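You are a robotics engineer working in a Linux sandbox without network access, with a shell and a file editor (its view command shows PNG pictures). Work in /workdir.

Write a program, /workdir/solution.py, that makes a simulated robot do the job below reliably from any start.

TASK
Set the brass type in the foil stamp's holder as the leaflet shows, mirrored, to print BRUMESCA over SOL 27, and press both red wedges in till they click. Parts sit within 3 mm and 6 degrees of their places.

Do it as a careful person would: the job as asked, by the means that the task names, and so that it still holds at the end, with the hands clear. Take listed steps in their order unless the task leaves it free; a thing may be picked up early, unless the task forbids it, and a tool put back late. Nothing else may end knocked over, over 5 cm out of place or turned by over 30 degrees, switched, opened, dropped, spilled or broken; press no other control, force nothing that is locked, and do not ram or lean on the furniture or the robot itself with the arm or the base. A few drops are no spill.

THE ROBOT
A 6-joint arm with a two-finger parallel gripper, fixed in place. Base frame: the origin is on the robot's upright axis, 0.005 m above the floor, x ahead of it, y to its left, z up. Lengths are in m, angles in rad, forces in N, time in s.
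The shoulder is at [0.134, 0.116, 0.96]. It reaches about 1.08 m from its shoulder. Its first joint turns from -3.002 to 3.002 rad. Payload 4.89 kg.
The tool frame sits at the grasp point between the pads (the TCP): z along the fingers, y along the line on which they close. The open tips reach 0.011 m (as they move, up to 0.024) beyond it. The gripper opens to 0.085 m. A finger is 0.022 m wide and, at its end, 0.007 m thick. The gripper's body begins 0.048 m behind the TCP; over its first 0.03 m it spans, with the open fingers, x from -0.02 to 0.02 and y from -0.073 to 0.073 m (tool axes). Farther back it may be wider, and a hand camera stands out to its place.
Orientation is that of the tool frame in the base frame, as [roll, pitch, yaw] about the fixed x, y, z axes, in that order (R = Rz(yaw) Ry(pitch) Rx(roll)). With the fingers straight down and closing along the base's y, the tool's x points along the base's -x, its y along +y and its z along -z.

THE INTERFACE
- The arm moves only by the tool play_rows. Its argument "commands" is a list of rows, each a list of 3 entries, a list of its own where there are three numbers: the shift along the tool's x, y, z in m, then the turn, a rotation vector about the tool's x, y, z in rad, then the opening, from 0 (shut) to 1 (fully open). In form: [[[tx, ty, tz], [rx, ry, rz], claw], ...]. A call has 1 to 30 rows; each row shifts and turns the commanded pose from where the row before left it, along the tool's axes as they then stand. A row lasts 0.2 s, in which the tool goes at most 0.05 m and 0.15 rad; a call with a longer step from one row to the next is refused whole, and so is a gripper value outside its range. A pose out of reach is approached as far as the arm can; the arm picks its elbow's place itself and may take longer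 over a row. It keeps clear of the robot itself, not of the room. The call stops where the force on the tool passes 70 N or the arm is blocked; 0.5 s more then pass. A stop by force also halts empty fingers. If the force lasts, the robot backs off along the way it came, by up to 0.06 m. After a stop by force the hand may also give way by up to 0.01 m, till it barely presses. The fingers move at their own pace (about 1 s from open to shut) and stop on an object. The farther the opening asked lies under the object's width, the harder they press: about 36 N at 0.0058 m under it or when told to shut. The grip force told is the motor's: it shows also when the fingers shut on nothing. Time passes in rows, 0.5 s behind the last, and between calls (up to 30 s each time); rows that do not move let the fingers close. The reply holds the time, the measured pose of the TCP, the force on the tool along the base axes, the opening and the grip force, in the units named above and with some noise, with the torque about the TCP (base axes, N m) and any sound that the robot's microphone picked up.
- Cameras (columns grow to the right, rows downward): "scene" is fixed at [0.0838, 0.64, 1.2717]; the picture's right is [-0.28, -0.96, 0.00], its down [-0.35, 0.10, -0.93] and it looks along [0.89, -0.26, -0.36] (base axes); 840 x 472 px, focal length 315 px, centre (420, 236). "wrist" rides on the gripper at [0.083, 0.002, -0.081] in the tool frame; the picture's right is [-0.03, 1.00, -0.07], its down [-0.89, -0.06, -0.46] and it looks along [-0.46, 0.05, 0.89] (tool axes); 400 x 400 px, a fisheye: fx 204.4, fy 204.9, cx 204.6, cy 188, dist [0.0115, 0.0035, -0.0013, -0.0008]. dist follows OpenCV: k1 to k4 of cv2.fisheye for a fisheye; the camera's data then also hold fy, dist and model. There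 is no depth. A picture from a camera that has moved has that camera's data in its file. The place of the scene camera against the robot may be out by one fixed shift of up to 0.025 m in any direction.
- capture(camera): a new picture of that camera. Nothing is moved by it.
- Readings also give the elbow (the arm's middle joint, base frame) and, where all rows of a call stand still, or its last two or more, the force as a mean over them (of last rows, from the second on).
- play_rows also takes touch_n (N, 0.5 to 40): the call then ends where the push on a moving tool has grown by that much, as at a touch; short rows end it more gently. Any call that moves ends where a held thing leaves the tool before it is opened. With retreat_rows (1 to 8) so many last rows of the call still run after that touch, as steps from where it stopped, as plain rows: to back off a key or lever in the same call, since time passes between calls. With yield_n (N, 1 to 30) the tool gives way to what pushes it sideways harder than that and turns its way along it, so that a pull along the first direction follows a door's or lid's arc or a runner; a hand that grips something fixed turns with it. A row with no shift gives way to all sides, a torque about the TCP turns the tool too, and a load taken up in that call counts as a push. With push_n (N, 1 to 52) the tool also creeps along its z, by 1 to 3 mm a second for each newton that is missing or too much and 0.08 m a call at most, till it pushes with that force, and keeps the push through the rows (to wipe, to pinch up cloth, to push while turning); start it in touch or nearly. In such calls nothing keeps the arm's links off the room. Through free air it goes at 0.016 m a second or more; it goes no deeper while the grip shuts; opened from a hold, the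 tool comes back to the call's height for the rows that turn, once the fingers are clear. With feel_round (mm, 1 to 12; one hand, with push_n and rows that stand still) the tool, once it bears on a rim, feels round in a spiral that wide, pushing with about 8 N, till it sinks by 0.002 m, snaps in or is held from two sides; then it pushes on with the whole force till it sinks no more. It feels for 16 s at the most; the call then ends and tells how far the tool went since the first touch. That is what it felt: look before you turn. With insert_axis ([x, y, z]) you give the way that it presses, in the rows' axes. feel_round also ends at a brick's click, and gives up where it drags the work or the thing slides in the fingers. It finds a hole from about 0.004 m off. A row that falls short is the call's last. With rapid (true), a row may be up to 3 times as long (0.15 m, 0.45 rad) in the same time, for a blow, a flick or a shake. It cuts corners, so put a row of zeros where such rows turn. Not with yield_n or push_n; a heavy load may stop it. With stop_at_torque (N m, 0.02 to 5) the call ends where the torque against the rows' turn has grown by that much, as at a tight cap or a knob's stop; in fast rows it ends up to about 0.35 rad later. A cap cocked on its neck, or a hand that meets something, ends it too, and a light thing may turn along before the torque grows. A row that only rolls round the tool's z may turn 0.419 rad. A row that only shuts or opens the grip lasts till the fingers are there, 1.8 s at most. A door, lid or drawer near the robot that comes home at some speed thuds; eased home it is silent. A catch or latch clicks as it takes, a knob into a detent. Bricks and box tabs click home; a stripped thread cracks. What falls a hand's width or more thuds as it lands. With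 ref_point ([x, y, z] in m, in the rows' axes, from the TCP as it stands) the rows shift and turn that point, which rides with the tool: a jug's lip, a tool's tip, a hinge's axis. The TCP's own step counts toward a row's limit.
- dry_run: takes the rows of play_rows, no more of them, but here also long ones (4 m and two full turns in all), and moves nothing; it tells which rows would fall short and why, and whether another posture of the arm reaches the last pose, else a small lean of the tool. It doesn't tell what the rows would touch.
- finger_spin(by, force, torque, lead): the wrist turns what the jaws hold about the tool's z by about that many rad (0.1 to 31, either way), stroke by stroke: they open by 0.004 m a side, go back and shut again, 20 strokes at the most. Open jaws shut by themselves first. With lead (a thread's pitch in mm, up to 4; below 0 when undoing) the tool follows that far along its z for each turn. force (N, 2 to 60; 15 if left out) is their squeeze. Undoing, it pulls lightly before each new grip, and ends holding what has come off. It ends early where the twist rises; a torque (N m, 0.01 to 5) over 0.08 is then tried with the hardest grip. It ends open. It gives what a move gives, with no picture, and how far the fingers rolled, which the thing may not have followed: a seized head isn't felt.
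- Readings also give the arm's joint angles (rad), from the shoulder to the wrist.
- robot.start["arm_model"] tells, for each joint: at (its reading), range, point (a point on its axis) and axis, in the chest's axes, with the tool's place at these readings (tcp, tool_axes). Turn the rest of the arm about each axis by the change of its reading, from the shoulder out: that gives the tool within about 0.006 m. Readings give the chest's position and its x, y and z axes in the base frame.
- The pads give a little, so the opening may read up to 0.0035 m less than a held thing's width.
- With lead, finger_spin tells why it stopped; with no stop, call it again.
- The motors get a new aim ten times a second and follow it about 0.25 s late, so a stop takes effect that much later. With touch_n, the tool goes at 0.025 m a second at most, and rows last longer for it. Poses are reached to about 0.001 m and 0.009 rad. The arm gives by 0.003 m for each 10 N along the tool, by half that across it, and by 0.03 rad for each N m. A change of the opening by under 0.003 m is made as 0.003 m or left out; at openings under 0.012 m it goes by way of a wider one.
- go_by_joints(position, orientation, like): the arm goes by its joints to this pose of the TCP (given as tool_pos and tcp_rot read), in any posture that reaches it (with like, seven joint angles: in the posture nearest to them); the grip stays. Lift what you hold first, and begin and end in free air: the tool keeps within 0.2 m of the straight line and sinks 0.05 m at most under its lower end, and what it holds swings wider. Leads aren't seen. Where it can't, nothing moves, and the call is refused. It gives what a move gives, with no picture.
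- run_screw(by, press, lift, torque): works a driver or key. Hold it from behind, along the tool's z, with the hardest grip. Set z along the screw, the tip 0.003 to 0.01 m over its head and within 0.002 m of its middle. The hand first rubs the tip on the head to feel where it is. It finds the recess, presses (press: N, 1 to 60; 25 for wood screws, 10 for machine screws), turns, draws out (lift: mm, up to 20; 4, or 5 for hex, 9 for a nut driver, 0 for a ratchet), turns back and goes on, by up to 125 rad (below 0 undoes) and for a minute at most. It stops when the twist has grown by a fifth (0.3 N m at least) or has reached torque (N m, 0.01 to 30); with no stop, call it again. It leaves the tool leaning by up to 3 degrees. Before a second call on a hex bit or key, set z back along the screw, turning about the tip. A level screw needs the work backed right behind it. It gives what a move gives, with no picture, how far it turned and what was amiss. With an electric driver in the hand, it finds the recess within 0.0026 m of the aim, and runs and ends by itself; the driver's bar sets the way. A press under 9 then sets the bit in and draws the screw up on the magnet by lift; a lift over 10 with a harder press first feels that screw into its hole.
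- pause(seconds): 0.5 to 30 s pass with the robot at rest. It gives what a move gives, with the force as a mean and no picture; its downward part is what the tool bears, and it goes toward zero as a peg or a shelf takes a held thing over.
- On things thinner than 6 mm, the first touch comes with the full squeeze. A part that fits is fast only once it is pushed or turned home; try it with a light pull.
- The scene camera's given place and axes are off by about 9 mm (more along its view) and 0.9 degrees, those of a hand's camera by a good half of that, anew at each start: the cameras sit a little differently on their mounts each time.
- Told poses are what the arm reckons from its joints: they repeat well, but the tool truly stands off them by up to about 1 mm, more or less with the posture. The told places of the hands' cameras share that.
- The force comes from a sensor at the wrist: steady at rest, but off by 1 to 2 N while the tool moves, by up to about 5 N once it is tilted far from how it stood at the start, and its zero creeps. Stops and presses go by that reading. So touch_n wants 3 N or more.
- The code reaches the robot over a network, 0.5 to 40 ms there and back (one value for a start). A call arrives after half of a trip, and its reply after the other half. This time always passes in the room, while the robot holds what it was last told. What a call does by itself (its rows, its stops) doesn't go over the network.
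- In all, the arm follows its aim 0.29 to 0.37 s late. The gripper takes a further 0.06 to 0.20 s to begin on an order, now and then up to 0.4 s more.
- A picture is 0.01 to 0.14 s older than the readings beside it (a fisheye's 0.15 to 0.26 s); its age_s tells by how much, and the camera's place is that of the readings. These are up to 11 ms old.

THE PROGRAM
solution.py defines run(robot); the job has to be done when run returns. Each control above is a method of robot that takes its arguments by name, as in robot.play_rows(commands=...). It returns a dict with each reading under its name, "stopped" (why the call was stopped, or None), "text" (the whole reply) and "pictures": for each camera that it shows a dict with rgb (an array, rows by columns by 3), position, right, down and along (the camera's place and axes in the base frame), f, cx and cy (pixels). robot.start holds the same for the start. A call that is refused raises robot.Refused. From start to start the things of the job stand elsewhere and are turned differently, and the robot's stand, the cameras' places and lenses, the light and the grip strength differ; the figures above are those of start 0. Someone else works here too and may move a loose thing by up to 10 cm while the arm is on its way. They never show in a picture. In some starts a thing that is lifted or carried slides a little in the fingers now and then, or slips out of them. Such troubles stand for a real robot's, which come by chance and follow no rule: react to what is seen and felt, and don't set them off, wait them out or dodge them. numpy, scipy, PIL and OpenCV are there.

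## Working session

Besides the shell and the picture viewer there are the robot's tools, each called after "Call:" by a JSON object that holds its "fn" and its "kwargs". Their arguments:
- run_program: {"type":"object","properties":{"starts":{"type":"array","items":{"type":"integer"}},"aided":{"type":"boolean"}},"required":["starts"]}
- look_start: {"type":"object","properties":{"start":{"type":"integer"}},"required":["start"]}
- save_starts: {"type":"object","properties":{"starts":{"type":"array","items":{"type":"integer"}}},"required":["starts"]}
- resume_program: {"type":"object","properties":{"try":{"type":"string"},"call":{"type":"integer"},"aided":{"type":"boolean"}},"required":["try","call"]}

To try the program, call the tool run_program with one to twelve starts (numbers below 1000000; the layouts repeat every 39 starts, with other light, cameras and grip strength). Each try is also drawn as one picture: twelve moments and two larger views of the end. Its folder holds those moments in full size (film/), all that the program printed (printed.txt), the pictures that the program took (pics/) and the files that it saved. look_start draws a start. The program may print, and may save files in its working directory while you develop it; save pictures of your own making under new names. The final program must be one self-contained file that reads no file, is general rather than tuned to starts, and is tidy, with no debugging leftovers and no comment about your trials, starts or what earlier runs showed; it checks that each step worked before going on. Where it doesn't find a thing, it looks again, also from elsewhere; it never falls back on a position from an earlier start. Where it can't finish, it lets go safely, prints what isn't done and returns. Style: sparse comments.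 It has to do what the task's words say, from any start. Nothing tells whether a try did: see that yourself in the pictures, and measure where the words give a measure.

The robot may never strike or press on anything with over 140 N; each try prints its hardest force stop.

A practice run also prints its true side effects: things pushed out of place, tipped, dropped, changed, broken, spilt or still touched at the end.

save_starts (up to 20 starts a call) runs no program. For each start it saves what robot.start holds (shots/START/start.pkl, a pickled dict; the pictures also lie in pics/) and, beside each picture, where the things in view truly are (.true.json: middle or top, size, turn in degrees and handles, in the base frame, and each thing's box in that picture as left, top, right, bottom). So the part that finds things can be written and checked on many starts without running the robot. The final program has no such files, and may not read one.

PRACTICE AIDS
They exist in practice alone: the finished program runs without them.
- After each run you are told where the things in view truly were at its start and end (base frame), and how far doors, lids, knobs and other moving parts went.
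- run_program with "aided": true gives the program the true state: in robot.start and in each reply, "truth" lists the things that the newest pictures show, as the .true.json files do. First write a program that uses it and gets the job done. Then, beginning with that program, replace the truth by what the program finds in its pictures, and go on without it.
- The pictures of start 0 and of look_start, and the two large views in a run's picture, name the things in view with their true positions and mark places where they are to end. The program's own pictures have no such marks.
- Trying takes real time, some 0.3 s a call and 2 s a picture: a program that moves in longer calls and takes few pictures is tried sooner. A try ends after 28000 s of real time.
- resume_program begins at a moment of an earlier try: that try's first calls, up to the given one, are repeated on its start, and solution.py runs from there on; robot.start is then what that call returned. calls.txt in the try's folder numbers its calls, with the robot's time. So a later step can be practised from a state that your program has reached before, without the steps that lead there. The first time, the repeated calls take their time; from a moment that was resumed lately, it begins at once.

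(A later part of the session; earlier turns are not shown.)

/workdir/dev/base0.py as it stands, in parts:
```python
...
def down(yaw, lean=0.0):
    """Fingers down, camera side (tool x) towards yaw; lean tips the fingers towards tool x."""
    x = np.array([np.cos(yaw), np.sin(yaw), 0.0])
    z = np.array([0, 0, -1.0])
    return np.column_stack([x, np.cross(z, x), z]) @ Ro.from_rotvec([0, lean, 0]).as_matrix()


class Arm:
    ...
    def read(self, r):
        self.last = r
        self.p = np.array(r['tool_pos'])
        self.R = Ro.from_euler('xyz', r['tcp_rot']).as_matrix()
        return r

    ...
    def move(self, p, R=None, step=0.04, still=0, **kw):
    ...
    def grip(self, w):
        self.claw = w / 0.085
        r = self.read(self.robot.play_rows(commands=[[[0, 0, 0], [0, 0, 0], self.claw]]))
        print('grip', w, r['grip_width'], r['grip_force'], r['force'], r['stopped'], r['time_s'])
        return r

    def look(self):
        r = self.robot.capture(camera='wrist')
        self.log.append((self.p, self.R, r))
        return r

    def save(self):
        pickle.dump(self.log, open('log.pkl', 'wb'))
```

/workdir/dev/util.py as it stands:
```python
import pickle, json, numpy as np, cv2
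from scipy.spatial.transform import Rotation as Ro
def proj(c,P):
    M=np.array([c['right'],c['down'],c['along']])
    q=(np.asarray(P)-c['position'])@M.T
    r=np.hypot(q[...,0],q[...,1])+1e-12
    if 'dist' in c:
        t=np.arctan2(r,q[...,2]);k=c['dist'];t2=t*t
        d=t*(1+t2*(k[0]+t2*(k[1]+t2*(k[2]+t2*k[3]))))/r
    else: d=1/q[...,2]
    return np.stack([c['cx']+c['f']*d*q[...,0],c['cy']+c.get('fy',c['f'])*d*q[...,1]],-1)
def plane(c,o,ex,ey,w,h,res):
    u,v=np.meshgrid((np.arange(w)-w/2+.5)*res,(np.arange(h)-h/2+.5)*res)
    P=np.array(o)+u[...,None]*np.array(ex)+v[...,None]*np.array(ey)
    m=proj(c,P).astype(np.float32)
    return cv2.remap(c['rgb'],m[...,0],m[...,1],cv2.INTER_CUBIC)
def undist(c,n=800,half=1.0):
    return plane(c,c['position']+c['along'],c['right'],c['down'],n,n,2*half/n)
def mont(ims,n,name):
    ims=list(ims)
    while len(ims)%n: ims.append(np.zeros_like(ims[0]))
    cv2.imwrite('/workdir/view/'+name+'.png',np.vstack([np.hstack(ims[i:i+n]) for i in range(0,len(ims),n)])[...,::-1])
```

View /workdir/view/a.png

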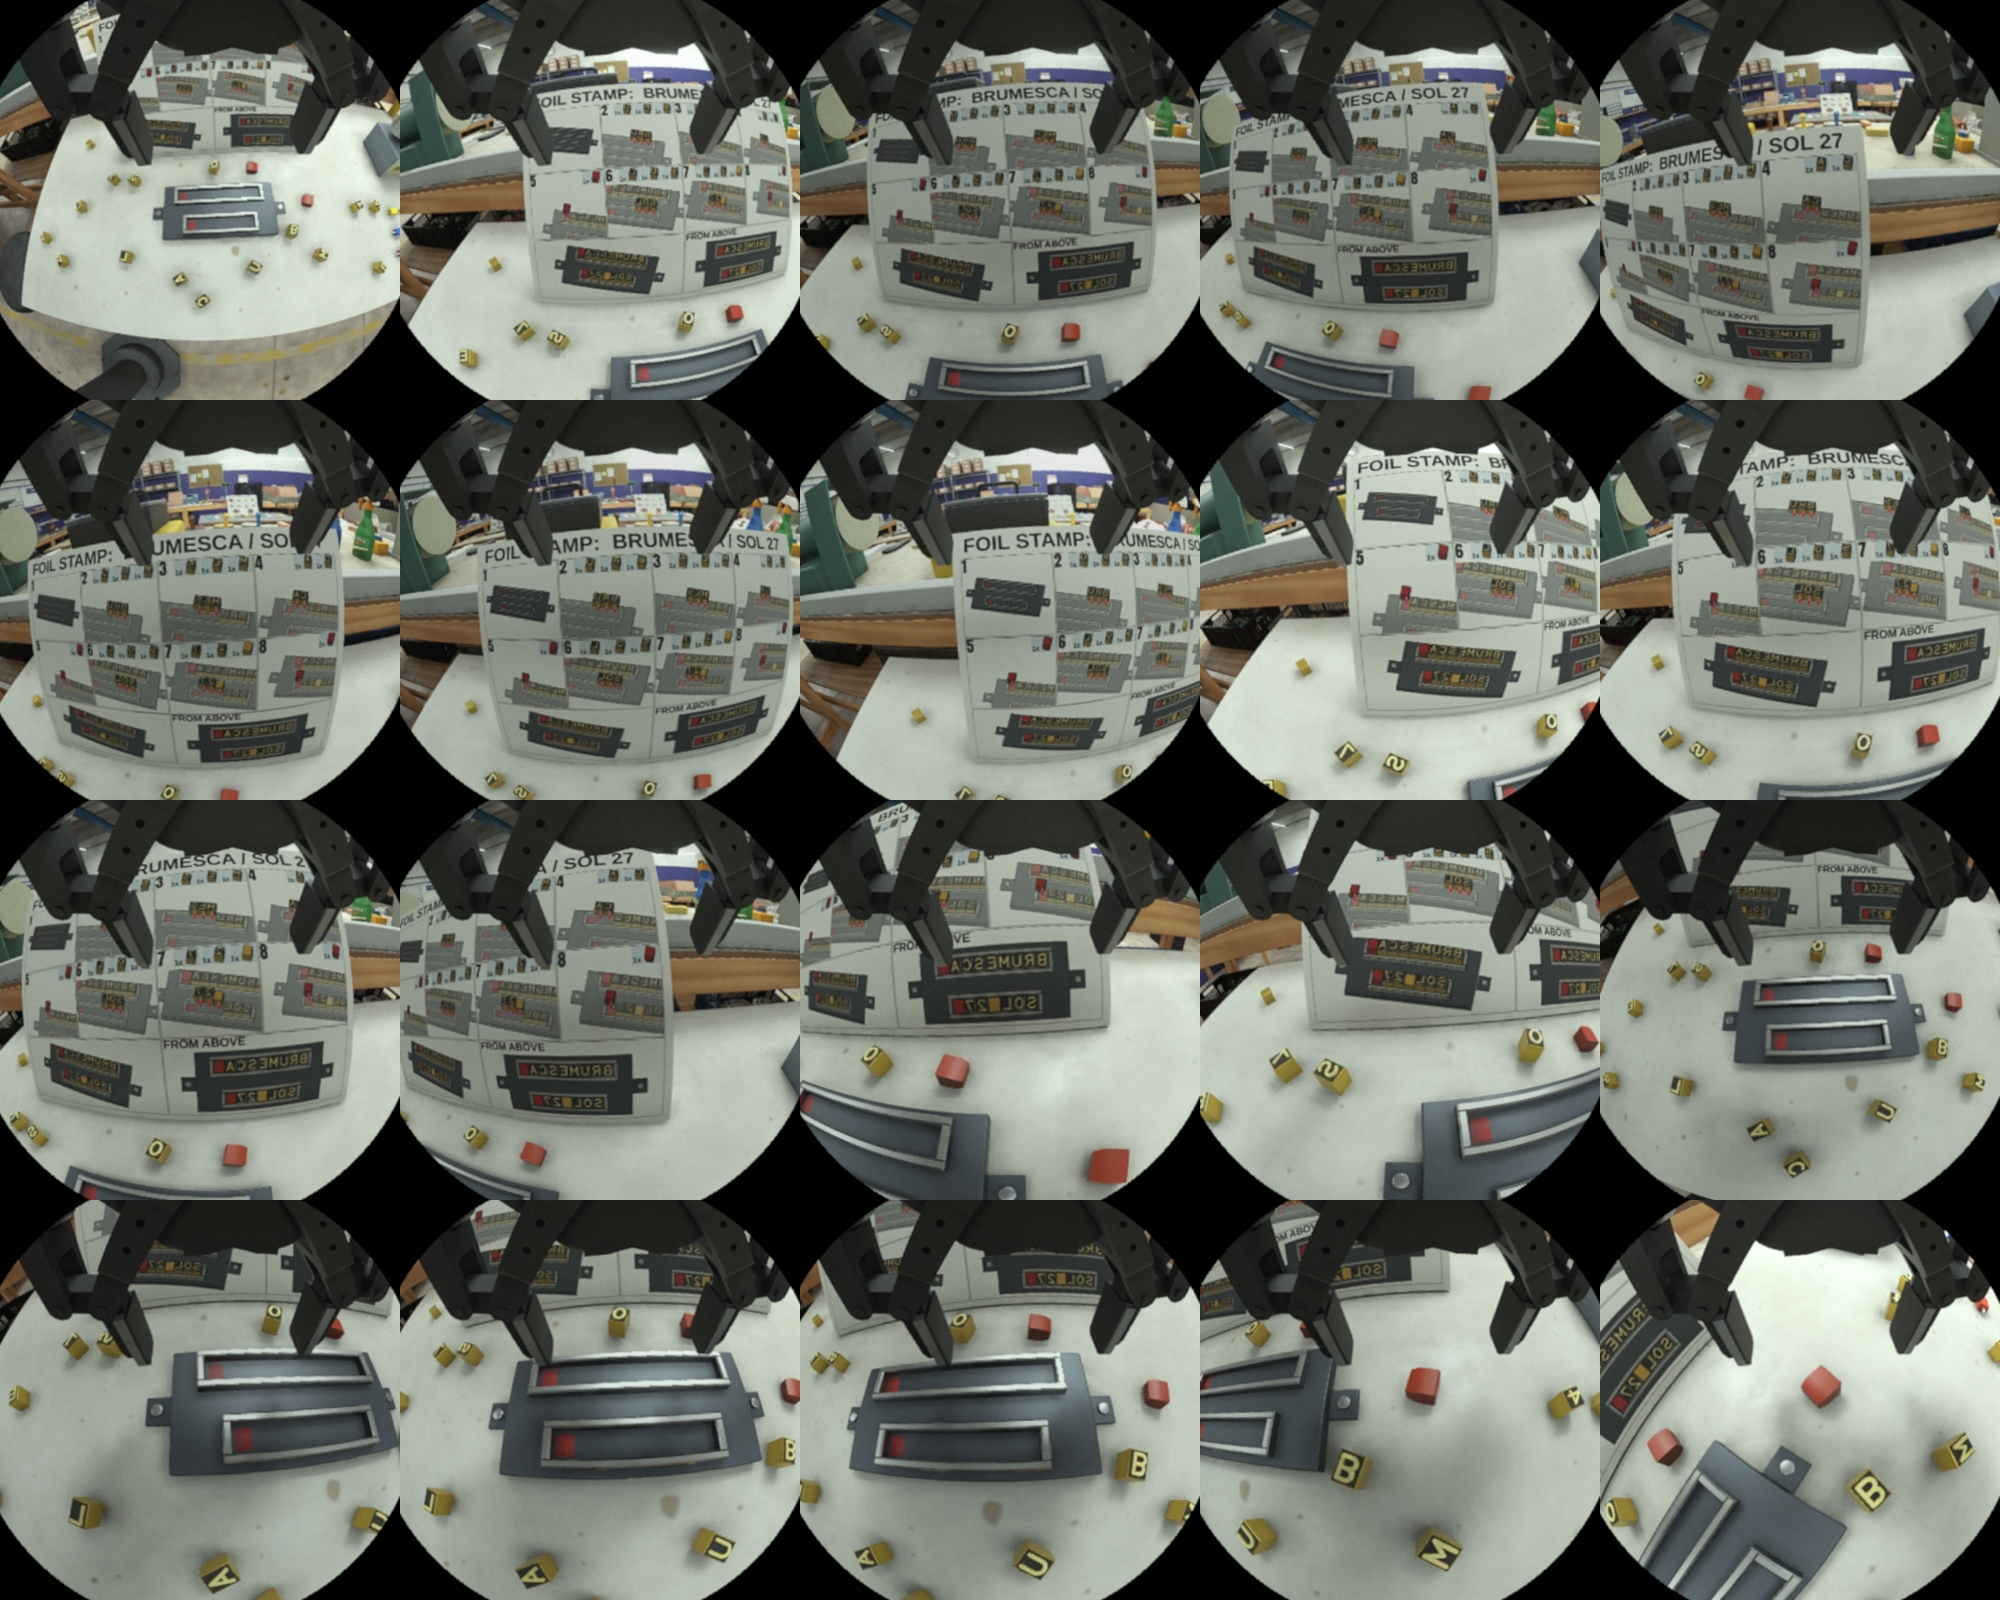

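View /workdir/runs/004_start1/film.png

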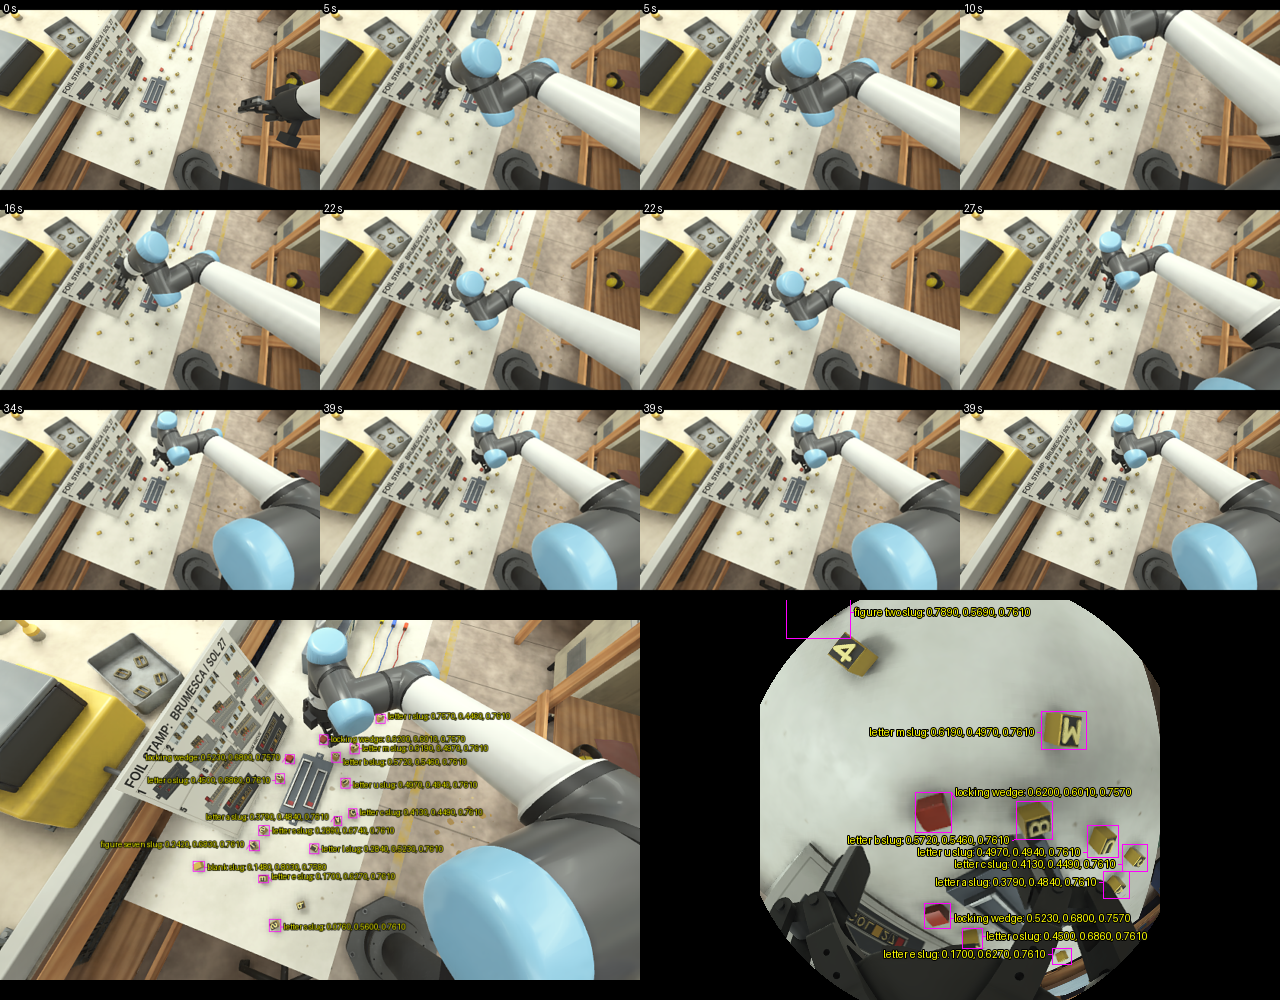

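```bash
cd /workdir; cat > /tmp/a.py <<'E'
import sys; sys.path.insert(0,'dev')
from util import *
L=pickle.load(open('runs/004_start1/log.pkl','rb'))
cs=[l[2]['pictures']['wrist'] for l in L]
def z(i,x,y,w,h,s):
    return cv2.resize(np.clip(cs[i]['rgb'][::-1,::-1][y:y+h,x:x+w]*1.5,0,255).astype(np.uint8),None,fx=s,fy=s,interpolation=cv2.INTER_CUBIC)
mont([z(12,110,60,200,170,4),z(10,120,60,240,204,800/240),z(8,140,70,200,170,4),z(5,120,150,240,204,800/240)],2,'a')
def around(c,P,half=0.022,n=320):
    P=np.array(P);d=P-c['position'];d/=np.linalg.norm(d)
    ex=np.cross(d,[0,0,1.]);ex/=np.linalg.norm(ex);ey=np.cross(d,ex)
    return plane(c,P,ex,ey,n,n,2*half/n)
mont([around(cs[i],[0.62,0.601,0.757],0.03) for i in (18,19,20,21,17)]+[around(cs[i],[0.523,0.68,0.757],0.03) for i in (12,17,19,20,21)],5,'b')
E
python3 /tmp/a.py | cut -c1-600
```

```text
(no output)
```

View /workdir/view/a.png

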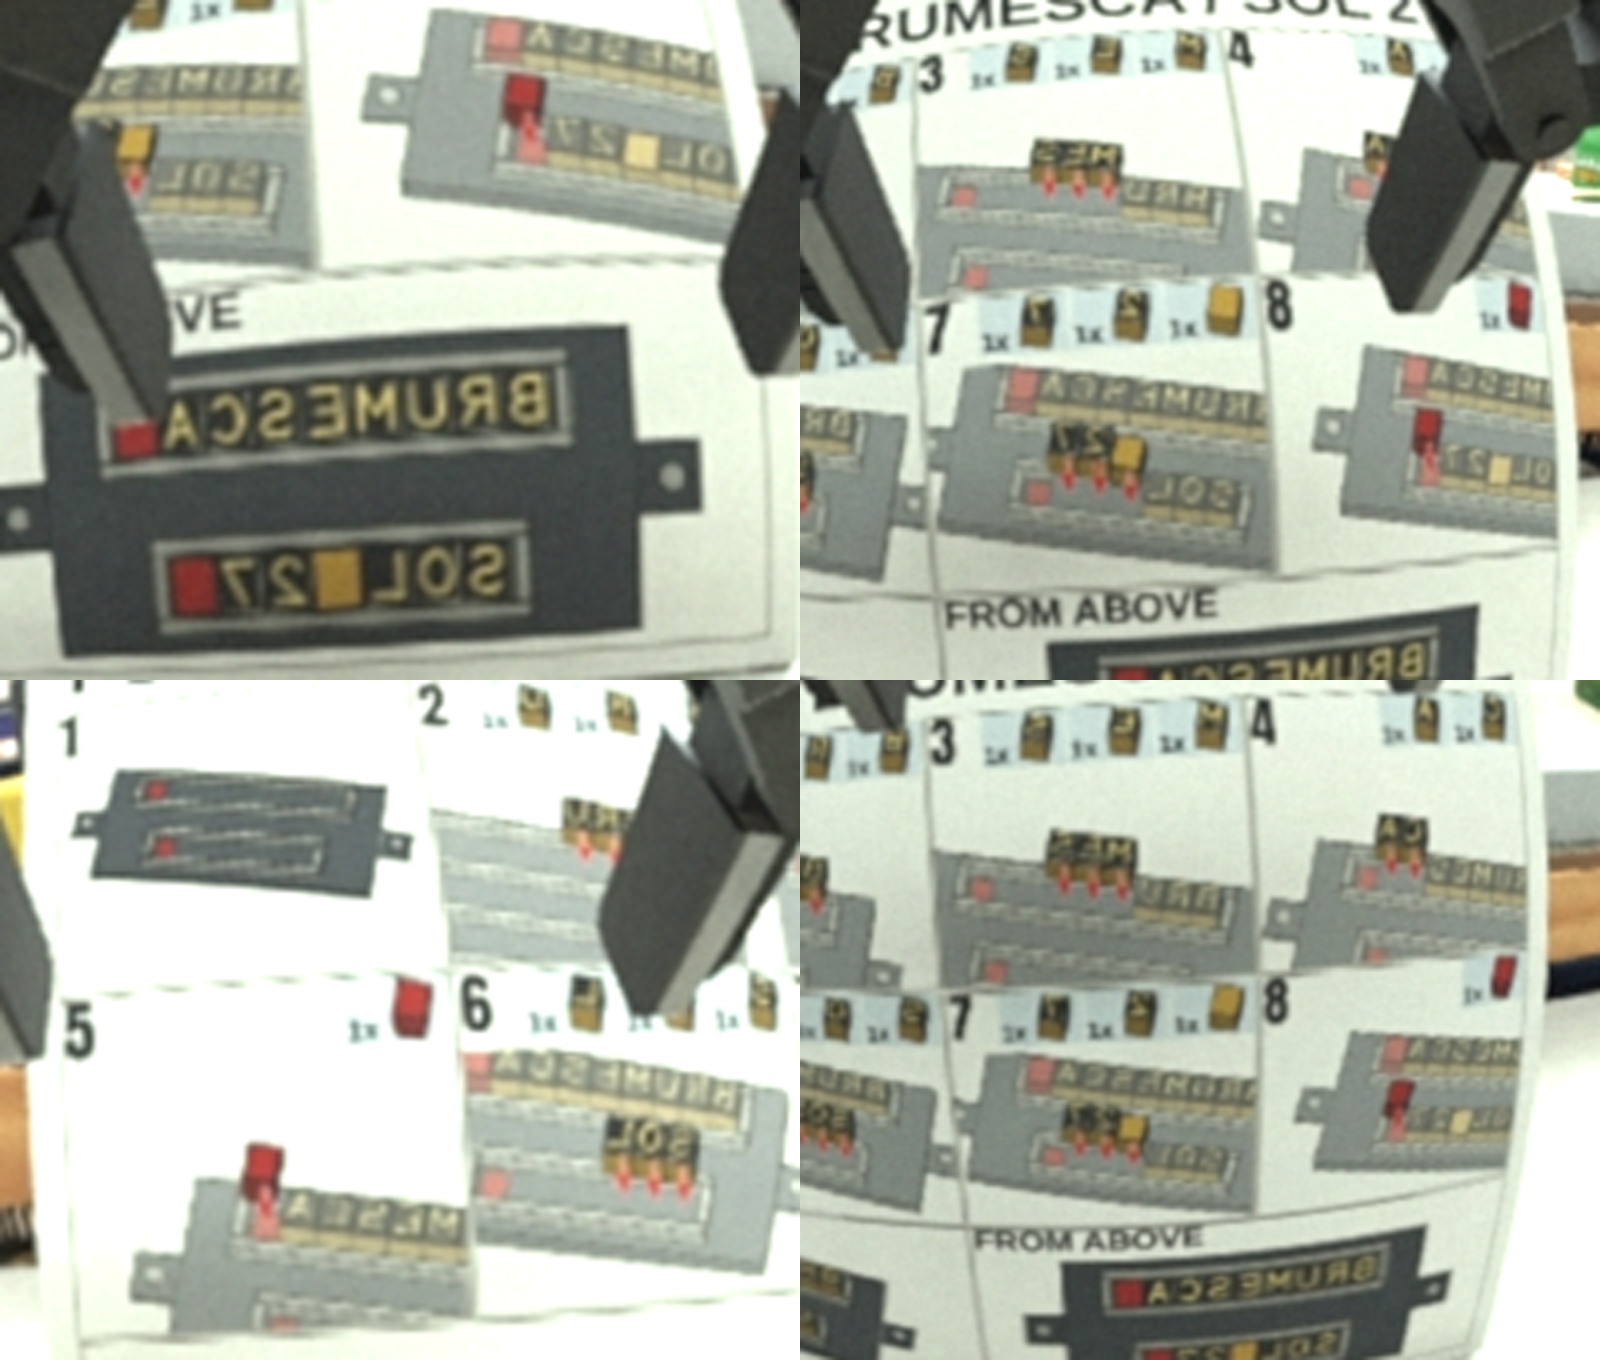

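View /workdir/view/b.png

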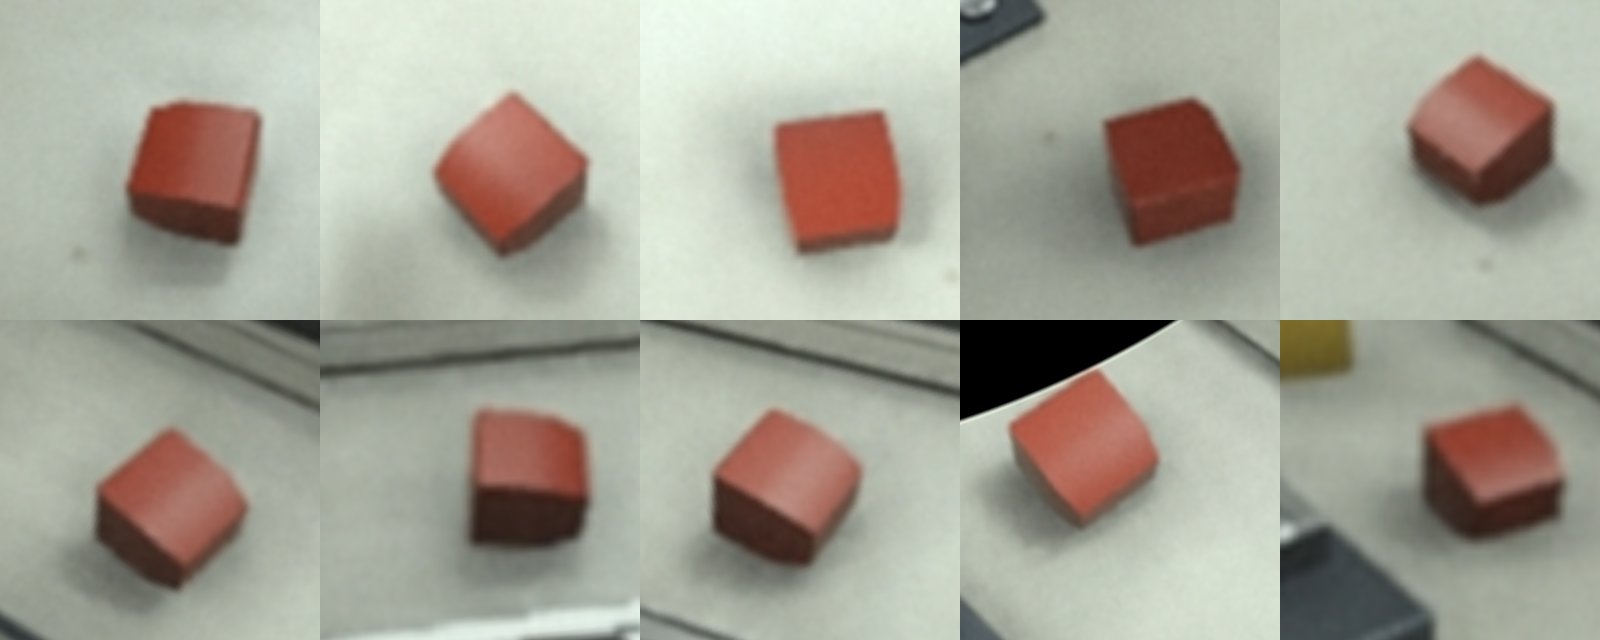

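```bash
cd /workdir; cat >> dev/util.py <<'E'
def rays(c,uv):
    uv=np.asarray(uv,float)
    x=(uv[...,0]-c['cx'])/c['f'];y=(uv[...,1]-c['cy'])/c['fy']
    d=np.hypot(x,y)+1e-12;t=d.copy();k=c['dist']
    for _ in range(8):
        t2=t*t;t=d/(1+t2*(k[0]+t2*(k[1]+t2*(k[2]+t2*k[3]))))
    return np.stack([np.sin(t)*x/d,np.sin(t)*y/d,np.cos(t)],-1)
def axes(c): return np.array([c['right'],c['down'],c['along']]).T
def fix(c,x):
    M=axes(c);M2=M@Ro.from_rotvec(x[3:6]).as_matrix()
    d=dict(c);d['position']=c['position']+M@x[:3];d['right'],d['down'],d['along']=M2.T
    if len(x)>6: d['f']=c['f']*(1+x[6]);d['fy']=c['fy']*(1+x[6]);d['cx']=c['cx']+x[7]*100;d['cy']=c['cy']+x[8]*100
    return d
def selfcal(cs,intr=False):
    from scipy.optimize import least_squares
    sift=cv2.SIFT_create(contrastThreshold=0.015)
    mx=np.max([c['rgb'].max(2) for c in cs],0)
    md=np.percentile([c['rgb'].min(2) for c in cs],85,axis=0)
    mask=cv2.erode((md>95).astype(np.uint8),np.ones((9,9)))
    F=[]
    for c in cs:
        k,d=sift.detectAndCompute(cv2.cvtColor(c['rgb'],cv2.COLOR_RGB2GRAY),mask)
        F.append((np.array([p.pt for p in k])-0.25,d,np.array([p.size for p in k])))
    bf=cv2.BFMatcher();Ms=[]
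    for i in range(len(cs)):
        for j in range(i):
            if np.linalg.norm(cs[i]['position']-cs[j]['position'])<0.02: continue
            m=[(a.queryIdx,a.trainIdx) for a,b in bf.knnMatch(F[i][1],F[j][1],k=2) if a.distance<0.7*b.distance and F[i][2][a.queryIdx]<12]
            if len(m)>5:
                m=np.array(m);Ms.append((i,j,F[i][0][m[:,0]],F[j][0][m[:,1]]))
    def res(x):
        C=[fix(c,x) for c in cs];out=[]
        for i,j,a,b in Ms:
            ra=rays(C[i],a)@axes(C[i]).T;rb=rays(C[j],b)@axes(C[j]).T;t=C[j]['position']-C[i]['position']
            na=np.cross(t,ra);nb=np.cross(t,rb)
            out.append(200*(na*rb).sum(1)/np.sqrt((na**2).sum(1)+(nb**2).sum(1)))
        return np.concatenate(out)
    x=np.zeros(9 if intr else 6)
    for s in (3,1,0.3): x=least_squares(res,x,loss='cauchy',f_scale=s,x_scale=0.01).x
    r=res(x);print('n',len(r),'med',np.median(abs(r)),np.round(x,4))
    return x
E
cat > /tmp/a.py <<'E'
import sys; sys.path.insert(0,'dev')
from util import *
L=pickle.load(open('runs/004_start1/log.pkl','rb'))
cs=[l[2]['pictures']['wrist'] for l in L]
for (p,R,_),c in list(zip(L,cs))[::3]: print(np.round(R.T@(c['position']-p),4),np.round(R.T@c['along'],4),c['age_s'])
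selfcal(cs,True)
x=selfcal(cs)
np.save('/tmp/x1.npy',x)
cs=[fix(c,x) for c in cs]
ims=[]
for i in (15,16,17):
    im=plane(cs[i],[0.445,0.605,0.765],[1,0,0],[0,-1,0],1400,640,0.0002)
    for k in range(0,1400,50): im[:8,k]=255,0,0
    for k in range(20,640,50): im[k,:8]=255,0,0
    ims.append(im)
mont(ims,1,'a')
E
python3 /tmp/a.py | cut -c1-600
```

```text
[ 0.0786  0.0061 -0.0787] [-0.4225  0.0595  0.9044] 0.219
[ 0.0782  0.0058 -0.0787] [-0.422   0.0606  0.9045] 0.203
[ 0.0786  0.0062 -0.0787] [-0.4226  0.0602  0.9043] 0.22
[ 0.0781  0.0058 -0.0786] [-0.4217  0.0597  0.9047] 0.213
[ 0.0781  0.0059 -0.0788] [-0.4203  0.059   0.9055] 0.229
[ 0.0783  0.0061 -0.0787] [-0.4217  0.0598  0.9048] 0.197
[ 0.0785  0.006  -0.0787] [-0.4225  0.06    0.9043] 0.206
[ 0.0783  0.0061 -0.0785] [-0.4224  0.0579  0.9046] 0.227
n 14556 med 1.216819982053726 [ 0.0056  0.0047  0.0053  0.0043  0.0177 -0.013   0.0021  0.0192  0.0029]
n 14556 med 1.2203664702619261 [ 0.0053  0.0041  0.0063  0.0057  0.0097 -0.013 ]
```

View /workdir/view/a.png

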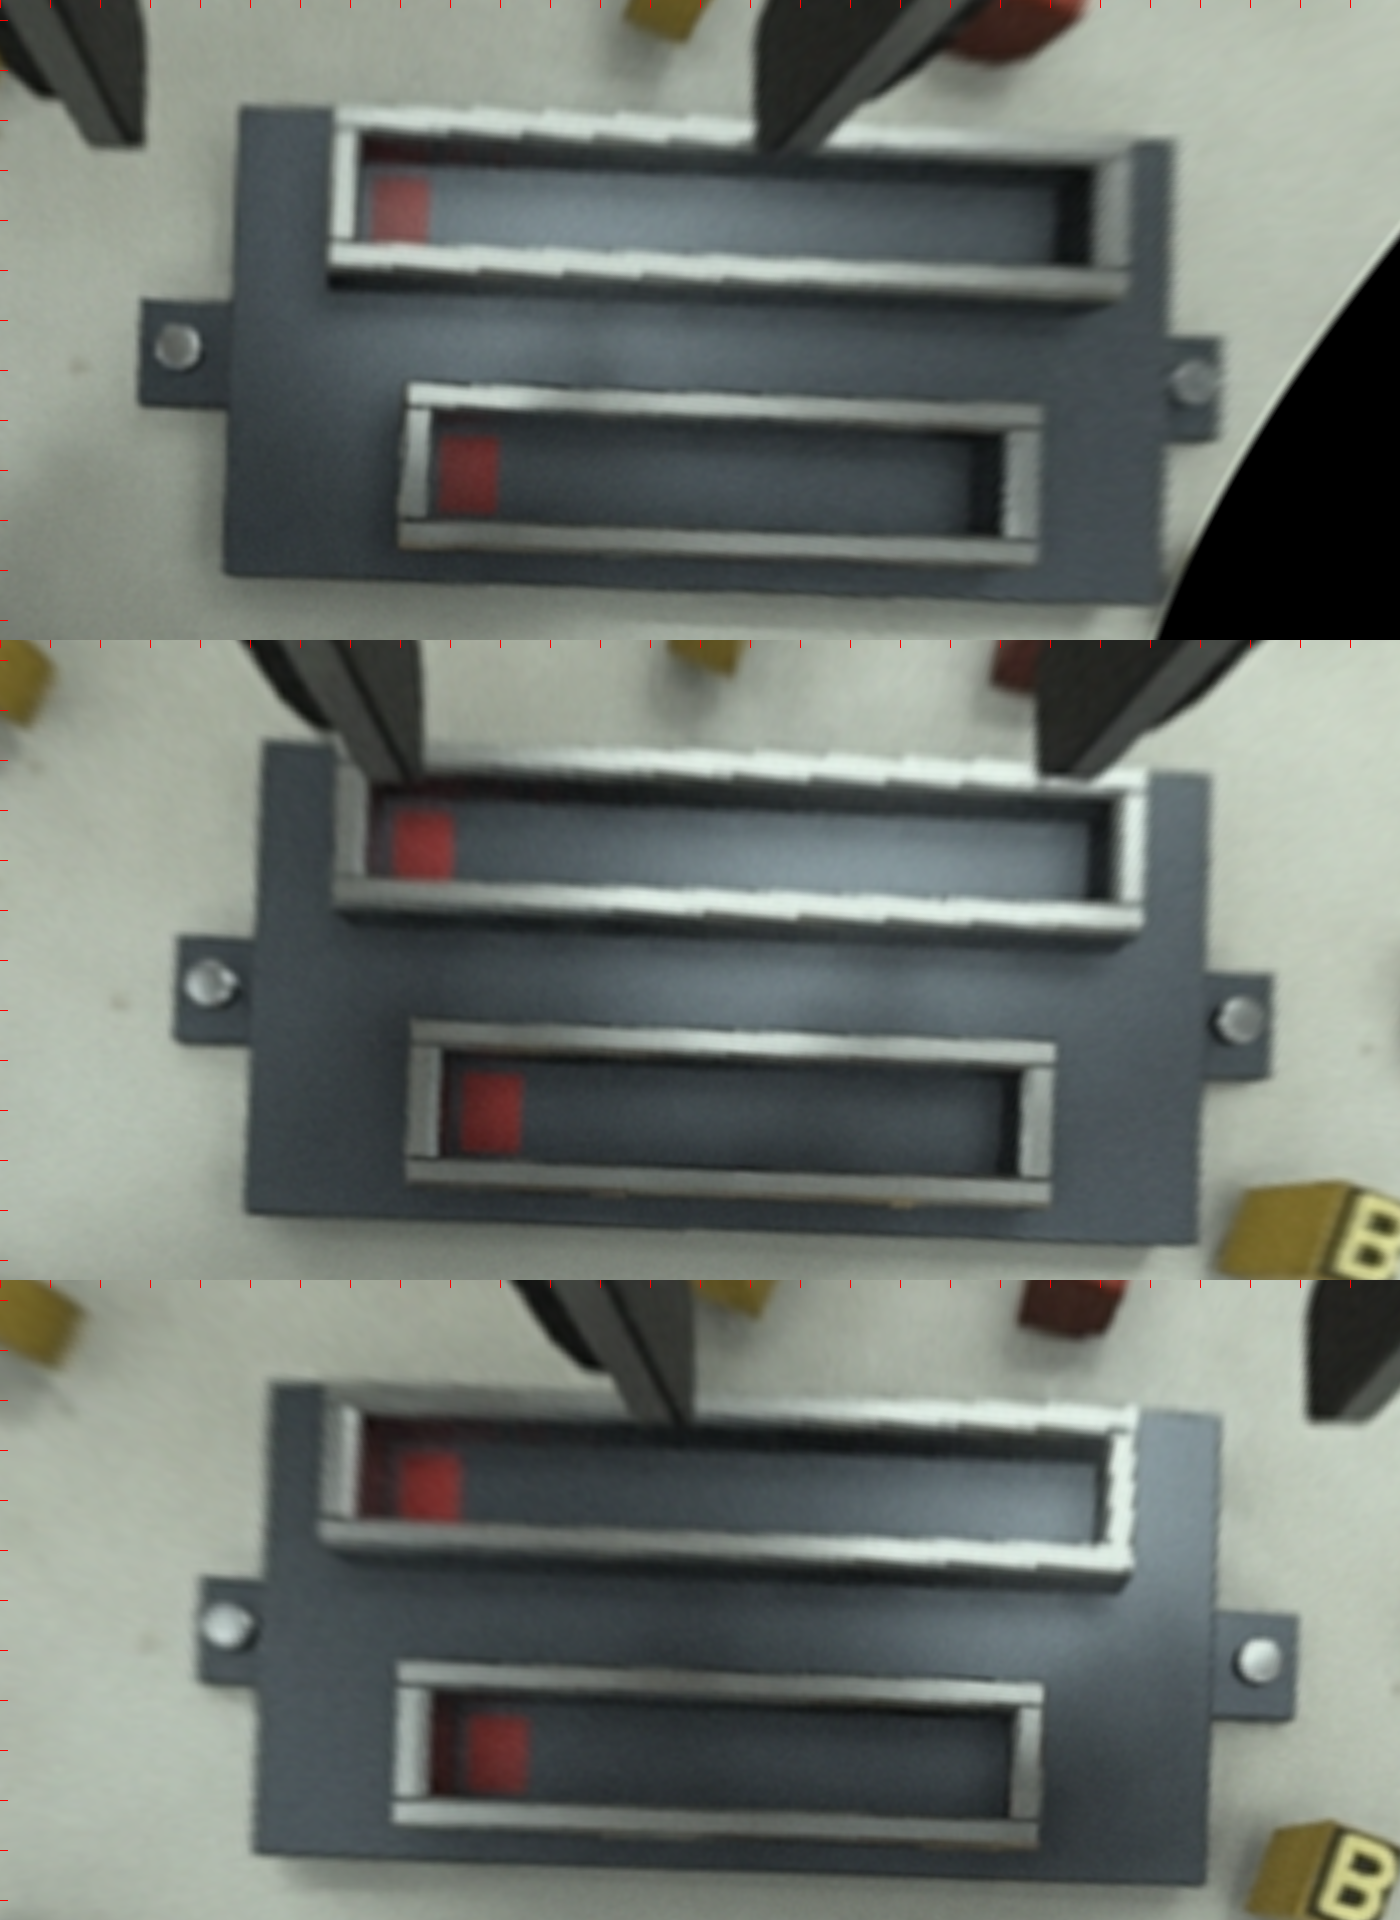

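```bash
cd /workdir; cat > dev/find0.py <<'E'
import sys; sys.path.insert(0,'dev')
from util import *
import time
RES=0.004
def templ(yaw):
    n=72;s=4
    u,v=np.meshgrid((np.arange(n*s)-n*s/2+.5)*RES/s,(np.arange(n*s)-n*s/2+.5)*RES/s)
    x=u*np.cos(yaw)+v*np.sin(yaw);y=-u*np.sin(yaw)+v*np.cos(yaw)
    box=lambda cx,cy,a,b:(abs(x-cx)<a)&(abs(y-cy)<b)
    t=np.ones_like(x);t[box(0,0,.096,.048)|box(0,0,.114,.011)]=0.3
    for cy,h in ((.027,.073),(-.027,.057)):
        t[box(0,cy,h+.005,.0155)]=.8;t[box(0,cy,h,.011)]=.3
    m=box(0,0,.125,.066).astype(np.float32)
    r=lambda a:cv2.resize(a.astype(np.float32),(n,n),interpolation=cv2.INTER_AREA)
    return cv2.GaussianBlur(r(t),(0,0),.7),(r(m)>.5).astype(np.float32)
TS=[(y,)+templ(y) for y in np.radians(np.arange(0,180,5))]
out={}
for i in range(39):
    s=pickle.load(open(f'shots/{i}/start.pkl','rb'));o=[]
    for k in ('scene','wrist'):
        c=s['pictures'][k]
        g=plane(c,[0.5,0.1,0.753],[1,0,0],[0,1,0],300,480,RES).astype(np.float32).mean(2)
        g+=np.random.randn(*g.shape).astype(np.float32)*4
        best=(0,)
        for y,t,m in TS:
            r=np.nan_to_num(cv2.matchTemplate(g,t,cv2.TM_CCOEFF_NORMED,mask=m),posinf=0)
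            _,v,_,l=cv2.minMaxLoc(r)
            if v>best[0]: best=(v,0.5+(l[0]+36-150)*RES,0.1+(l[1]+36-240)*RES,np.degrees(y))
        o.append(best)
    t=json.load(open(f'shots/{i}/pics/000_scene.true.json'))['things']
    c=np.array([x['centre'] for x in t])
    b=max(o);y=np.radians(b[3]);ex=np.array([np.cos(y),np.sin(y)]);ey=np.array([-ex[1],ex[0]])
    if ey@(np.array(b[1:3])-[.06,0])<0: ex,ey=-ex,-ey
    q=(c[:,:2]-b[1:3])@np.array([ex,ey]).T
    out[i]=(b[1],b[2],np.arctan2(ex[1],ex[0]))
    print(i,np.round(o[0],2),np.round(o[1],2),'rel',q.min(0).round(2),q.max(0).round(2),'base',((np.array([.06,0])-b[1:3])@np.array([ex,ey]).T).round(2))
pickle.dump(out,open('/tmp/holders.pkl','wb'))
print(out[11],out[9],out[2])
E
python3 -c "
import numpy as np; np.set_printoptions(suppress=True)
exec(open('dev/find0.py').read())"
```

```text
0 [  0.78   0.74   0.4  145.  ] [ 0.65  0.95  0.54 55.  ] rel [-0.33 -0.18] [0.36 0.19] base [-0.33 -0.71]
1 [  0.63   0.46   0.62 175.  ] [ 0.64  0.59  0.81 30.  ] rel [-0.57 -0.4 ] [0.05 0.21] base [-0.87 -0.44]
2 [  0.63   0.2   -0.46 175.  ] [ 0.6   0.96  0.62 20.  ] rel [-0.52 -1.12] [ 0.14 -0.87] base [ 0.18 -0.45]
3 [  0.65   0.42   0.87 110.  ] [ 0.6   0.56  0.66 25.  ] rel [ 0.09 -0.39] [0.42 0.22] base [ 0.7  -0.64]
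4 [ 0.62  0.73  0.46 90.  ] [  0.72   0.73   0.41 115.  ] rel [-0.18 -0.4 ] [ 0.49 -0.01] base [ 0.09 -0.78]
5 [  0.66   0.33   0.84 110.  ] [  0.82   0.45   0.57 170.  ] rel [-0.31 -0.18] [0.3  0.16] base [-0.28 -0.63]
6 [  0.58   0.77   0.58 170.  ] [ 0.59  0.51 -0.08 85.  ] rel [-0.11  0.08] [0.65 0.4 ] base [-0.04 -0.46]
7 [ 0.63  0.72  0.58 95.  ] [  0.69   0.87   0.37 165.  ] rel [-0.43 -0.26] [0.12 0.08] base [-0.69 -0.57]
8 [ 0.55  0.49 -0.54 15.  ] [ 0.68  0.56 -0.21  5.  ] rel [-0.06 -1.1 ] [ 0.48 -0.84] base [ 0.48 -0.26]
9 [  0.58   0.13   0.33 175.  ] [  0.6    0.92  -0.16 145.  ] rel [-1.13  0.14] [-0.43  0.43] base [-0.8  -0.36]
10 [ 0.58  0.18 -0.22 10.  ] [  0.68   0.36  -0.21 135.  ] rel [-0.92  0.38] [-0.55  0.86] base [-0.36 -0.06]
11 [0.6  0.28 0.66 5.  ] [ 0.62  0.66  0.6  30.  ] rel [-0.66  0.02] [0.05 0.41] base [-0.82 -0.22]
12 [  0.53   0.61   0.84 175.  ] [  0.58   0.88   0.32 170.  ] rel [-0.79  0.07] [-0.23  0.34] base [-0.75 -0.45]
13 [  0.56   0.53   0.19 170.  ] [  0.67   0.86  -0.21 150.  ] rel [-1.1   0.34] [-0.53  0.72] base [-0.8  -0.22]
14 [ 0.66  0.84 -0.1  80.  ] [  0.69   0.66  -0.18 100.  ] rel [-0.31 -0.15] [0.4  0.09] base [-0.28 -0.56]
15 [  0.65   0.36   0.86 120.  ] [  0.66   0.39   0.53 170.  ] rel [-0.37 -0.17] [0.38 0.09] base [-0.23 -0.58]
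16 [  0.6    0.05  -0.61 175.  ] [  0.58   0.88  -0.19 160.  ] rel [-0.61 -1.34] [-0.05 -1.03] base [ 0.05 -0.61]
17 [ 0.74  0.77 -0.42 85.  ] [ 0.64  0.72 -0.14 30.  ] rel [-0.35 -0.2 ] [0.29 0.08] base [-0.35 -0.74]
18 [0.69 0.4  0.67 5.  ] [  0.64   0.85  -0.14 150.  ] rel [-0.39 -0.16] [0.37 0.13] base [-0.39 -0.64]
19 [  0.65   0.21   0.35 145.  ] [  0.77   0.59   0.37 145.  ] rel [-0.37 -0.15] [0.29 0.1 ] base [-0.22 -0.61]
20 [  0.71   0.84  -0.1  105.  ] [  0.63   0.58  -0.42 105.  ] rel [-0.38 -0.19] [0.26 0.06] base [-0.3  -0.73]
21 [0.57 0.37 0.67 5.  ] [0.65 0.39 0.68 0.  ] rel [-0.37 -0.15] [0.32 0.11] base [-0.33 -0.68]
22 [ 0.57  0.24 -0.39  0.  ] [ 0.58  0.81 -0.39  0.  ] rel [ 0.19 -1.13] [ 0.78 -0.83] base [ 0.75 -0.39]
23 [  0.68   0.74   0.31 140.  ] [  0.7    0.89  -0.67 115.  ] rel [-1.27  0.13] [-0.64  0.48] base [-0.96 -0.47]
24 [  0.59   0.9   -0.59 110.  ] [  0.73   0.84   0.35 160.  ] rel [-0.54 -0.3 ] [ 0.12 -0.01] base [-0.61 -0.6 ]
25 [ 0.65  0.71  0.63 90.  ] [ 0.59  0.44  0.66 25.  ] rel [-0.14 -0.33] [0.45 0.15] base [ 0.63 -0.65]
26 [  0.61   0.34   0.83 120.  ] [0.63 0.56 0.74 0.  ] rel [-0.47 -0.35] [0.15 0.02] base [-0.5  -0.74]
27 [ 0.64  0.55 -0.4  10.  ] [  0.58   0.54  -0.13 100.  ] rel [-0.44 -0.58] [-0.12  0.06] base [ 0.41 -0.48]
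28 [  0.64   0.71   0.51 110.  ] [  0.73   0.87   0.31 160.  ] rel [-0.63 -0.34] [0.15 0.15] base [-0.65 -0.57]
29 [0.57 0.35 0.73 5.  ] [ 0.65  0.37 -0.32  5.  ] rel [-0.37 -1.14] [ 0.3  -0.85] base [ 0.28 -0.35]
30 [ 0.74  0.33  0.75 10.  ] [ 0.58  0.7  -0.21 10.  ] rel [-0.34 -0.19] [0.32 0.1 ] base [-0.4  -0.69]
31 [ 0.58  0.87  0.79 70.  ] [  0.59   0.61   0.37 175.  ] rel [-0.5   0.09] [0.04 0.41] base [-0.52 -0.41]
32 [  0.61   0.55   0.9  100.  ] [  0.77   0.54   0.58 170.  ] rel [-0.33 -0.15] [0.3 0.1] base [-0.38 -0.66]
33 [ 0.57  0.86  0.76 65.  ] [ 0.61  0.59  0.85 20.  ] rel [-0.54 -0.38] [0.14 0.17] base [-0.79 -0.62]
34 [  0.62   0.32   0.91 130.  ] [0.65 0.56 0.84 5.  ] rel [-0.49 -0.34] [ 0.2  -0.03] base [-0.57 -0.79]
35 [  0.67   0.64   0.58 100.  ] [  0.67   0.89  -0.66 115.  ] rel [-0.02 -0.36] [0.51 0.12] base [ 0.47 -0.68]
36 [ 0.53  0.43  0.01 45.  ] [ 0.7   0.96 -0.22 20.  ] rel [-0.06 -0.38] [ 0.64 -0.01] base [ 0.77 -0.51]
37 [ 0.52  0.85 -0.4  85.  ] [ 0.67  0.82 -0.38 85.  ] rel [-0.52 -0.32] [ 0.11 -0.01] base [-0.32 -0.79]
38 [  0.56   0.5    0.74 170.  ] [  0.66   0.35   0.6  170.  ] rel [-0.34 -0.17] [0.37 0.16] base [-0.18 -0.64]
(0.656, 0.6, np.float64(0.5235987755982988)) (0.9199999999999999, -0.16, np.float64(-0.6108652381980152)) (0.196, -0.4640000000000001, np.float64(3.0543261909900767))
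```

```bash
cd /workdir; cat dev/base0.py > solution.py; cat >> solution.py <<'E'

def run(robot):
    a = Arm(robot)
    T = 0.731
    H = np.array([0.28, 0.665, T]); hy = np.radians(5)
    ex = np.array([np.cos(hy), np.sin(hy), 0]); ey = np.array([-ex[1], ex[0], 0]); ez = np.array([0, 0, 1.])
    Y = hy - np.pi / 2
    def see(p, R):
        a.move(p, R, still=2); a.look()
    see(H - 0.1 * ey + 0.24 * ez, down(Y))
    see(H + 0.13 * ez, down(Y))
    for yaw in (1.4, 0.7, -0.7, -1.4):
        R = down(Y + yaw); see(H + 0.09 * ez - 0.02 * R[:, 0], R)
    for lean in (-0.5, 0.35):
        R = down(Y, lean); see(H + 0.01 * ez - 0.06 * R[:, 2] - 0.01 * R[:, 0], R)
    for x in (-0.055, 0.0, 0.055):
        see(H + x * ex + 0.025 * ey + 0.05 * ez, down(Y))
    for k in range(3):
        r = robot.play_rows(commands=[[[0, 0, 0], [0, 0, 0], 1]]); print('zero', r['tool_pos'], r['tcp_rot'])
    for k in range(8):
        r = robot.play_rows(commands=[[[0.0003 * (1 if k < 4 else -1), 0, 0], [0, 0, 0], 1]]); print('tiny', r['tool_pos'], r['tcp_rot'])
    for k in range(8):
        r = robot.play_rows(commands=[[[0, 0, 0.02 * (1 if k % 2 else -1)], [0, 0, 0], 1]]); print('updown', r['tool_pos'], r['tcp_rot'])
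    a.read(r)
    W = np.array([0.114, 0.605, 0.739])
    a.move(H + 0.09 * ez)
    th = [t for t in robot.start['truth'] if 'wedge' in t['name']]
    print(th)
    W = np.array([-0.012, 0.524, 0.739])
    wy = np.radians([t for t in th if t['centre'][0] < 0][0]['yaw'])
    for k in range(4):
        yaw = Y + (wy - Y + np.pi / 4) % (np.pi / 2) - np.pi / 4 + (k - 1) * np.pi / 2
        if k == 3: break
        R = down(yaw); a.move(W + 0.09 * ez, R); see(W + 0.025 * ez - 0.01 * R[:, 0], R)
        R = down(yaw, -0.6); see(W + 0.012 * ez - 0.012 * R[:, 0], R)
        a.move(W + 0.09 * ez, down(yaw))
    a.move(H + 0.09 * ez, down(Y))
    a.grip(0.0); a.look()
    for x, y in ((0, -0.1), (0, 0), (0.085, 0.02)):
        a.move(H + x * ex + y * ey + 0.06 * ez, down(Y))
        r = a.move(H + x * ex + y * ey + 0.015 * ez, down(Y), step=0.002, touch_n=4)
        print(r['text'])
        r = robot.pause(seconds=0.5); print(r['tool_pos'], r['force'])
        a.look()
        a.move(H + x * ex + y * ey + 0.06 * ez, down(Y))
    a.move(H - 0.1 * ey + 0.06 * ez, down(Y))
    for w in (0.02, 0.03, 0.04, 0.05):
        a.grip(w); a.look()
    a.save()
E
```

```text
(no output)
```

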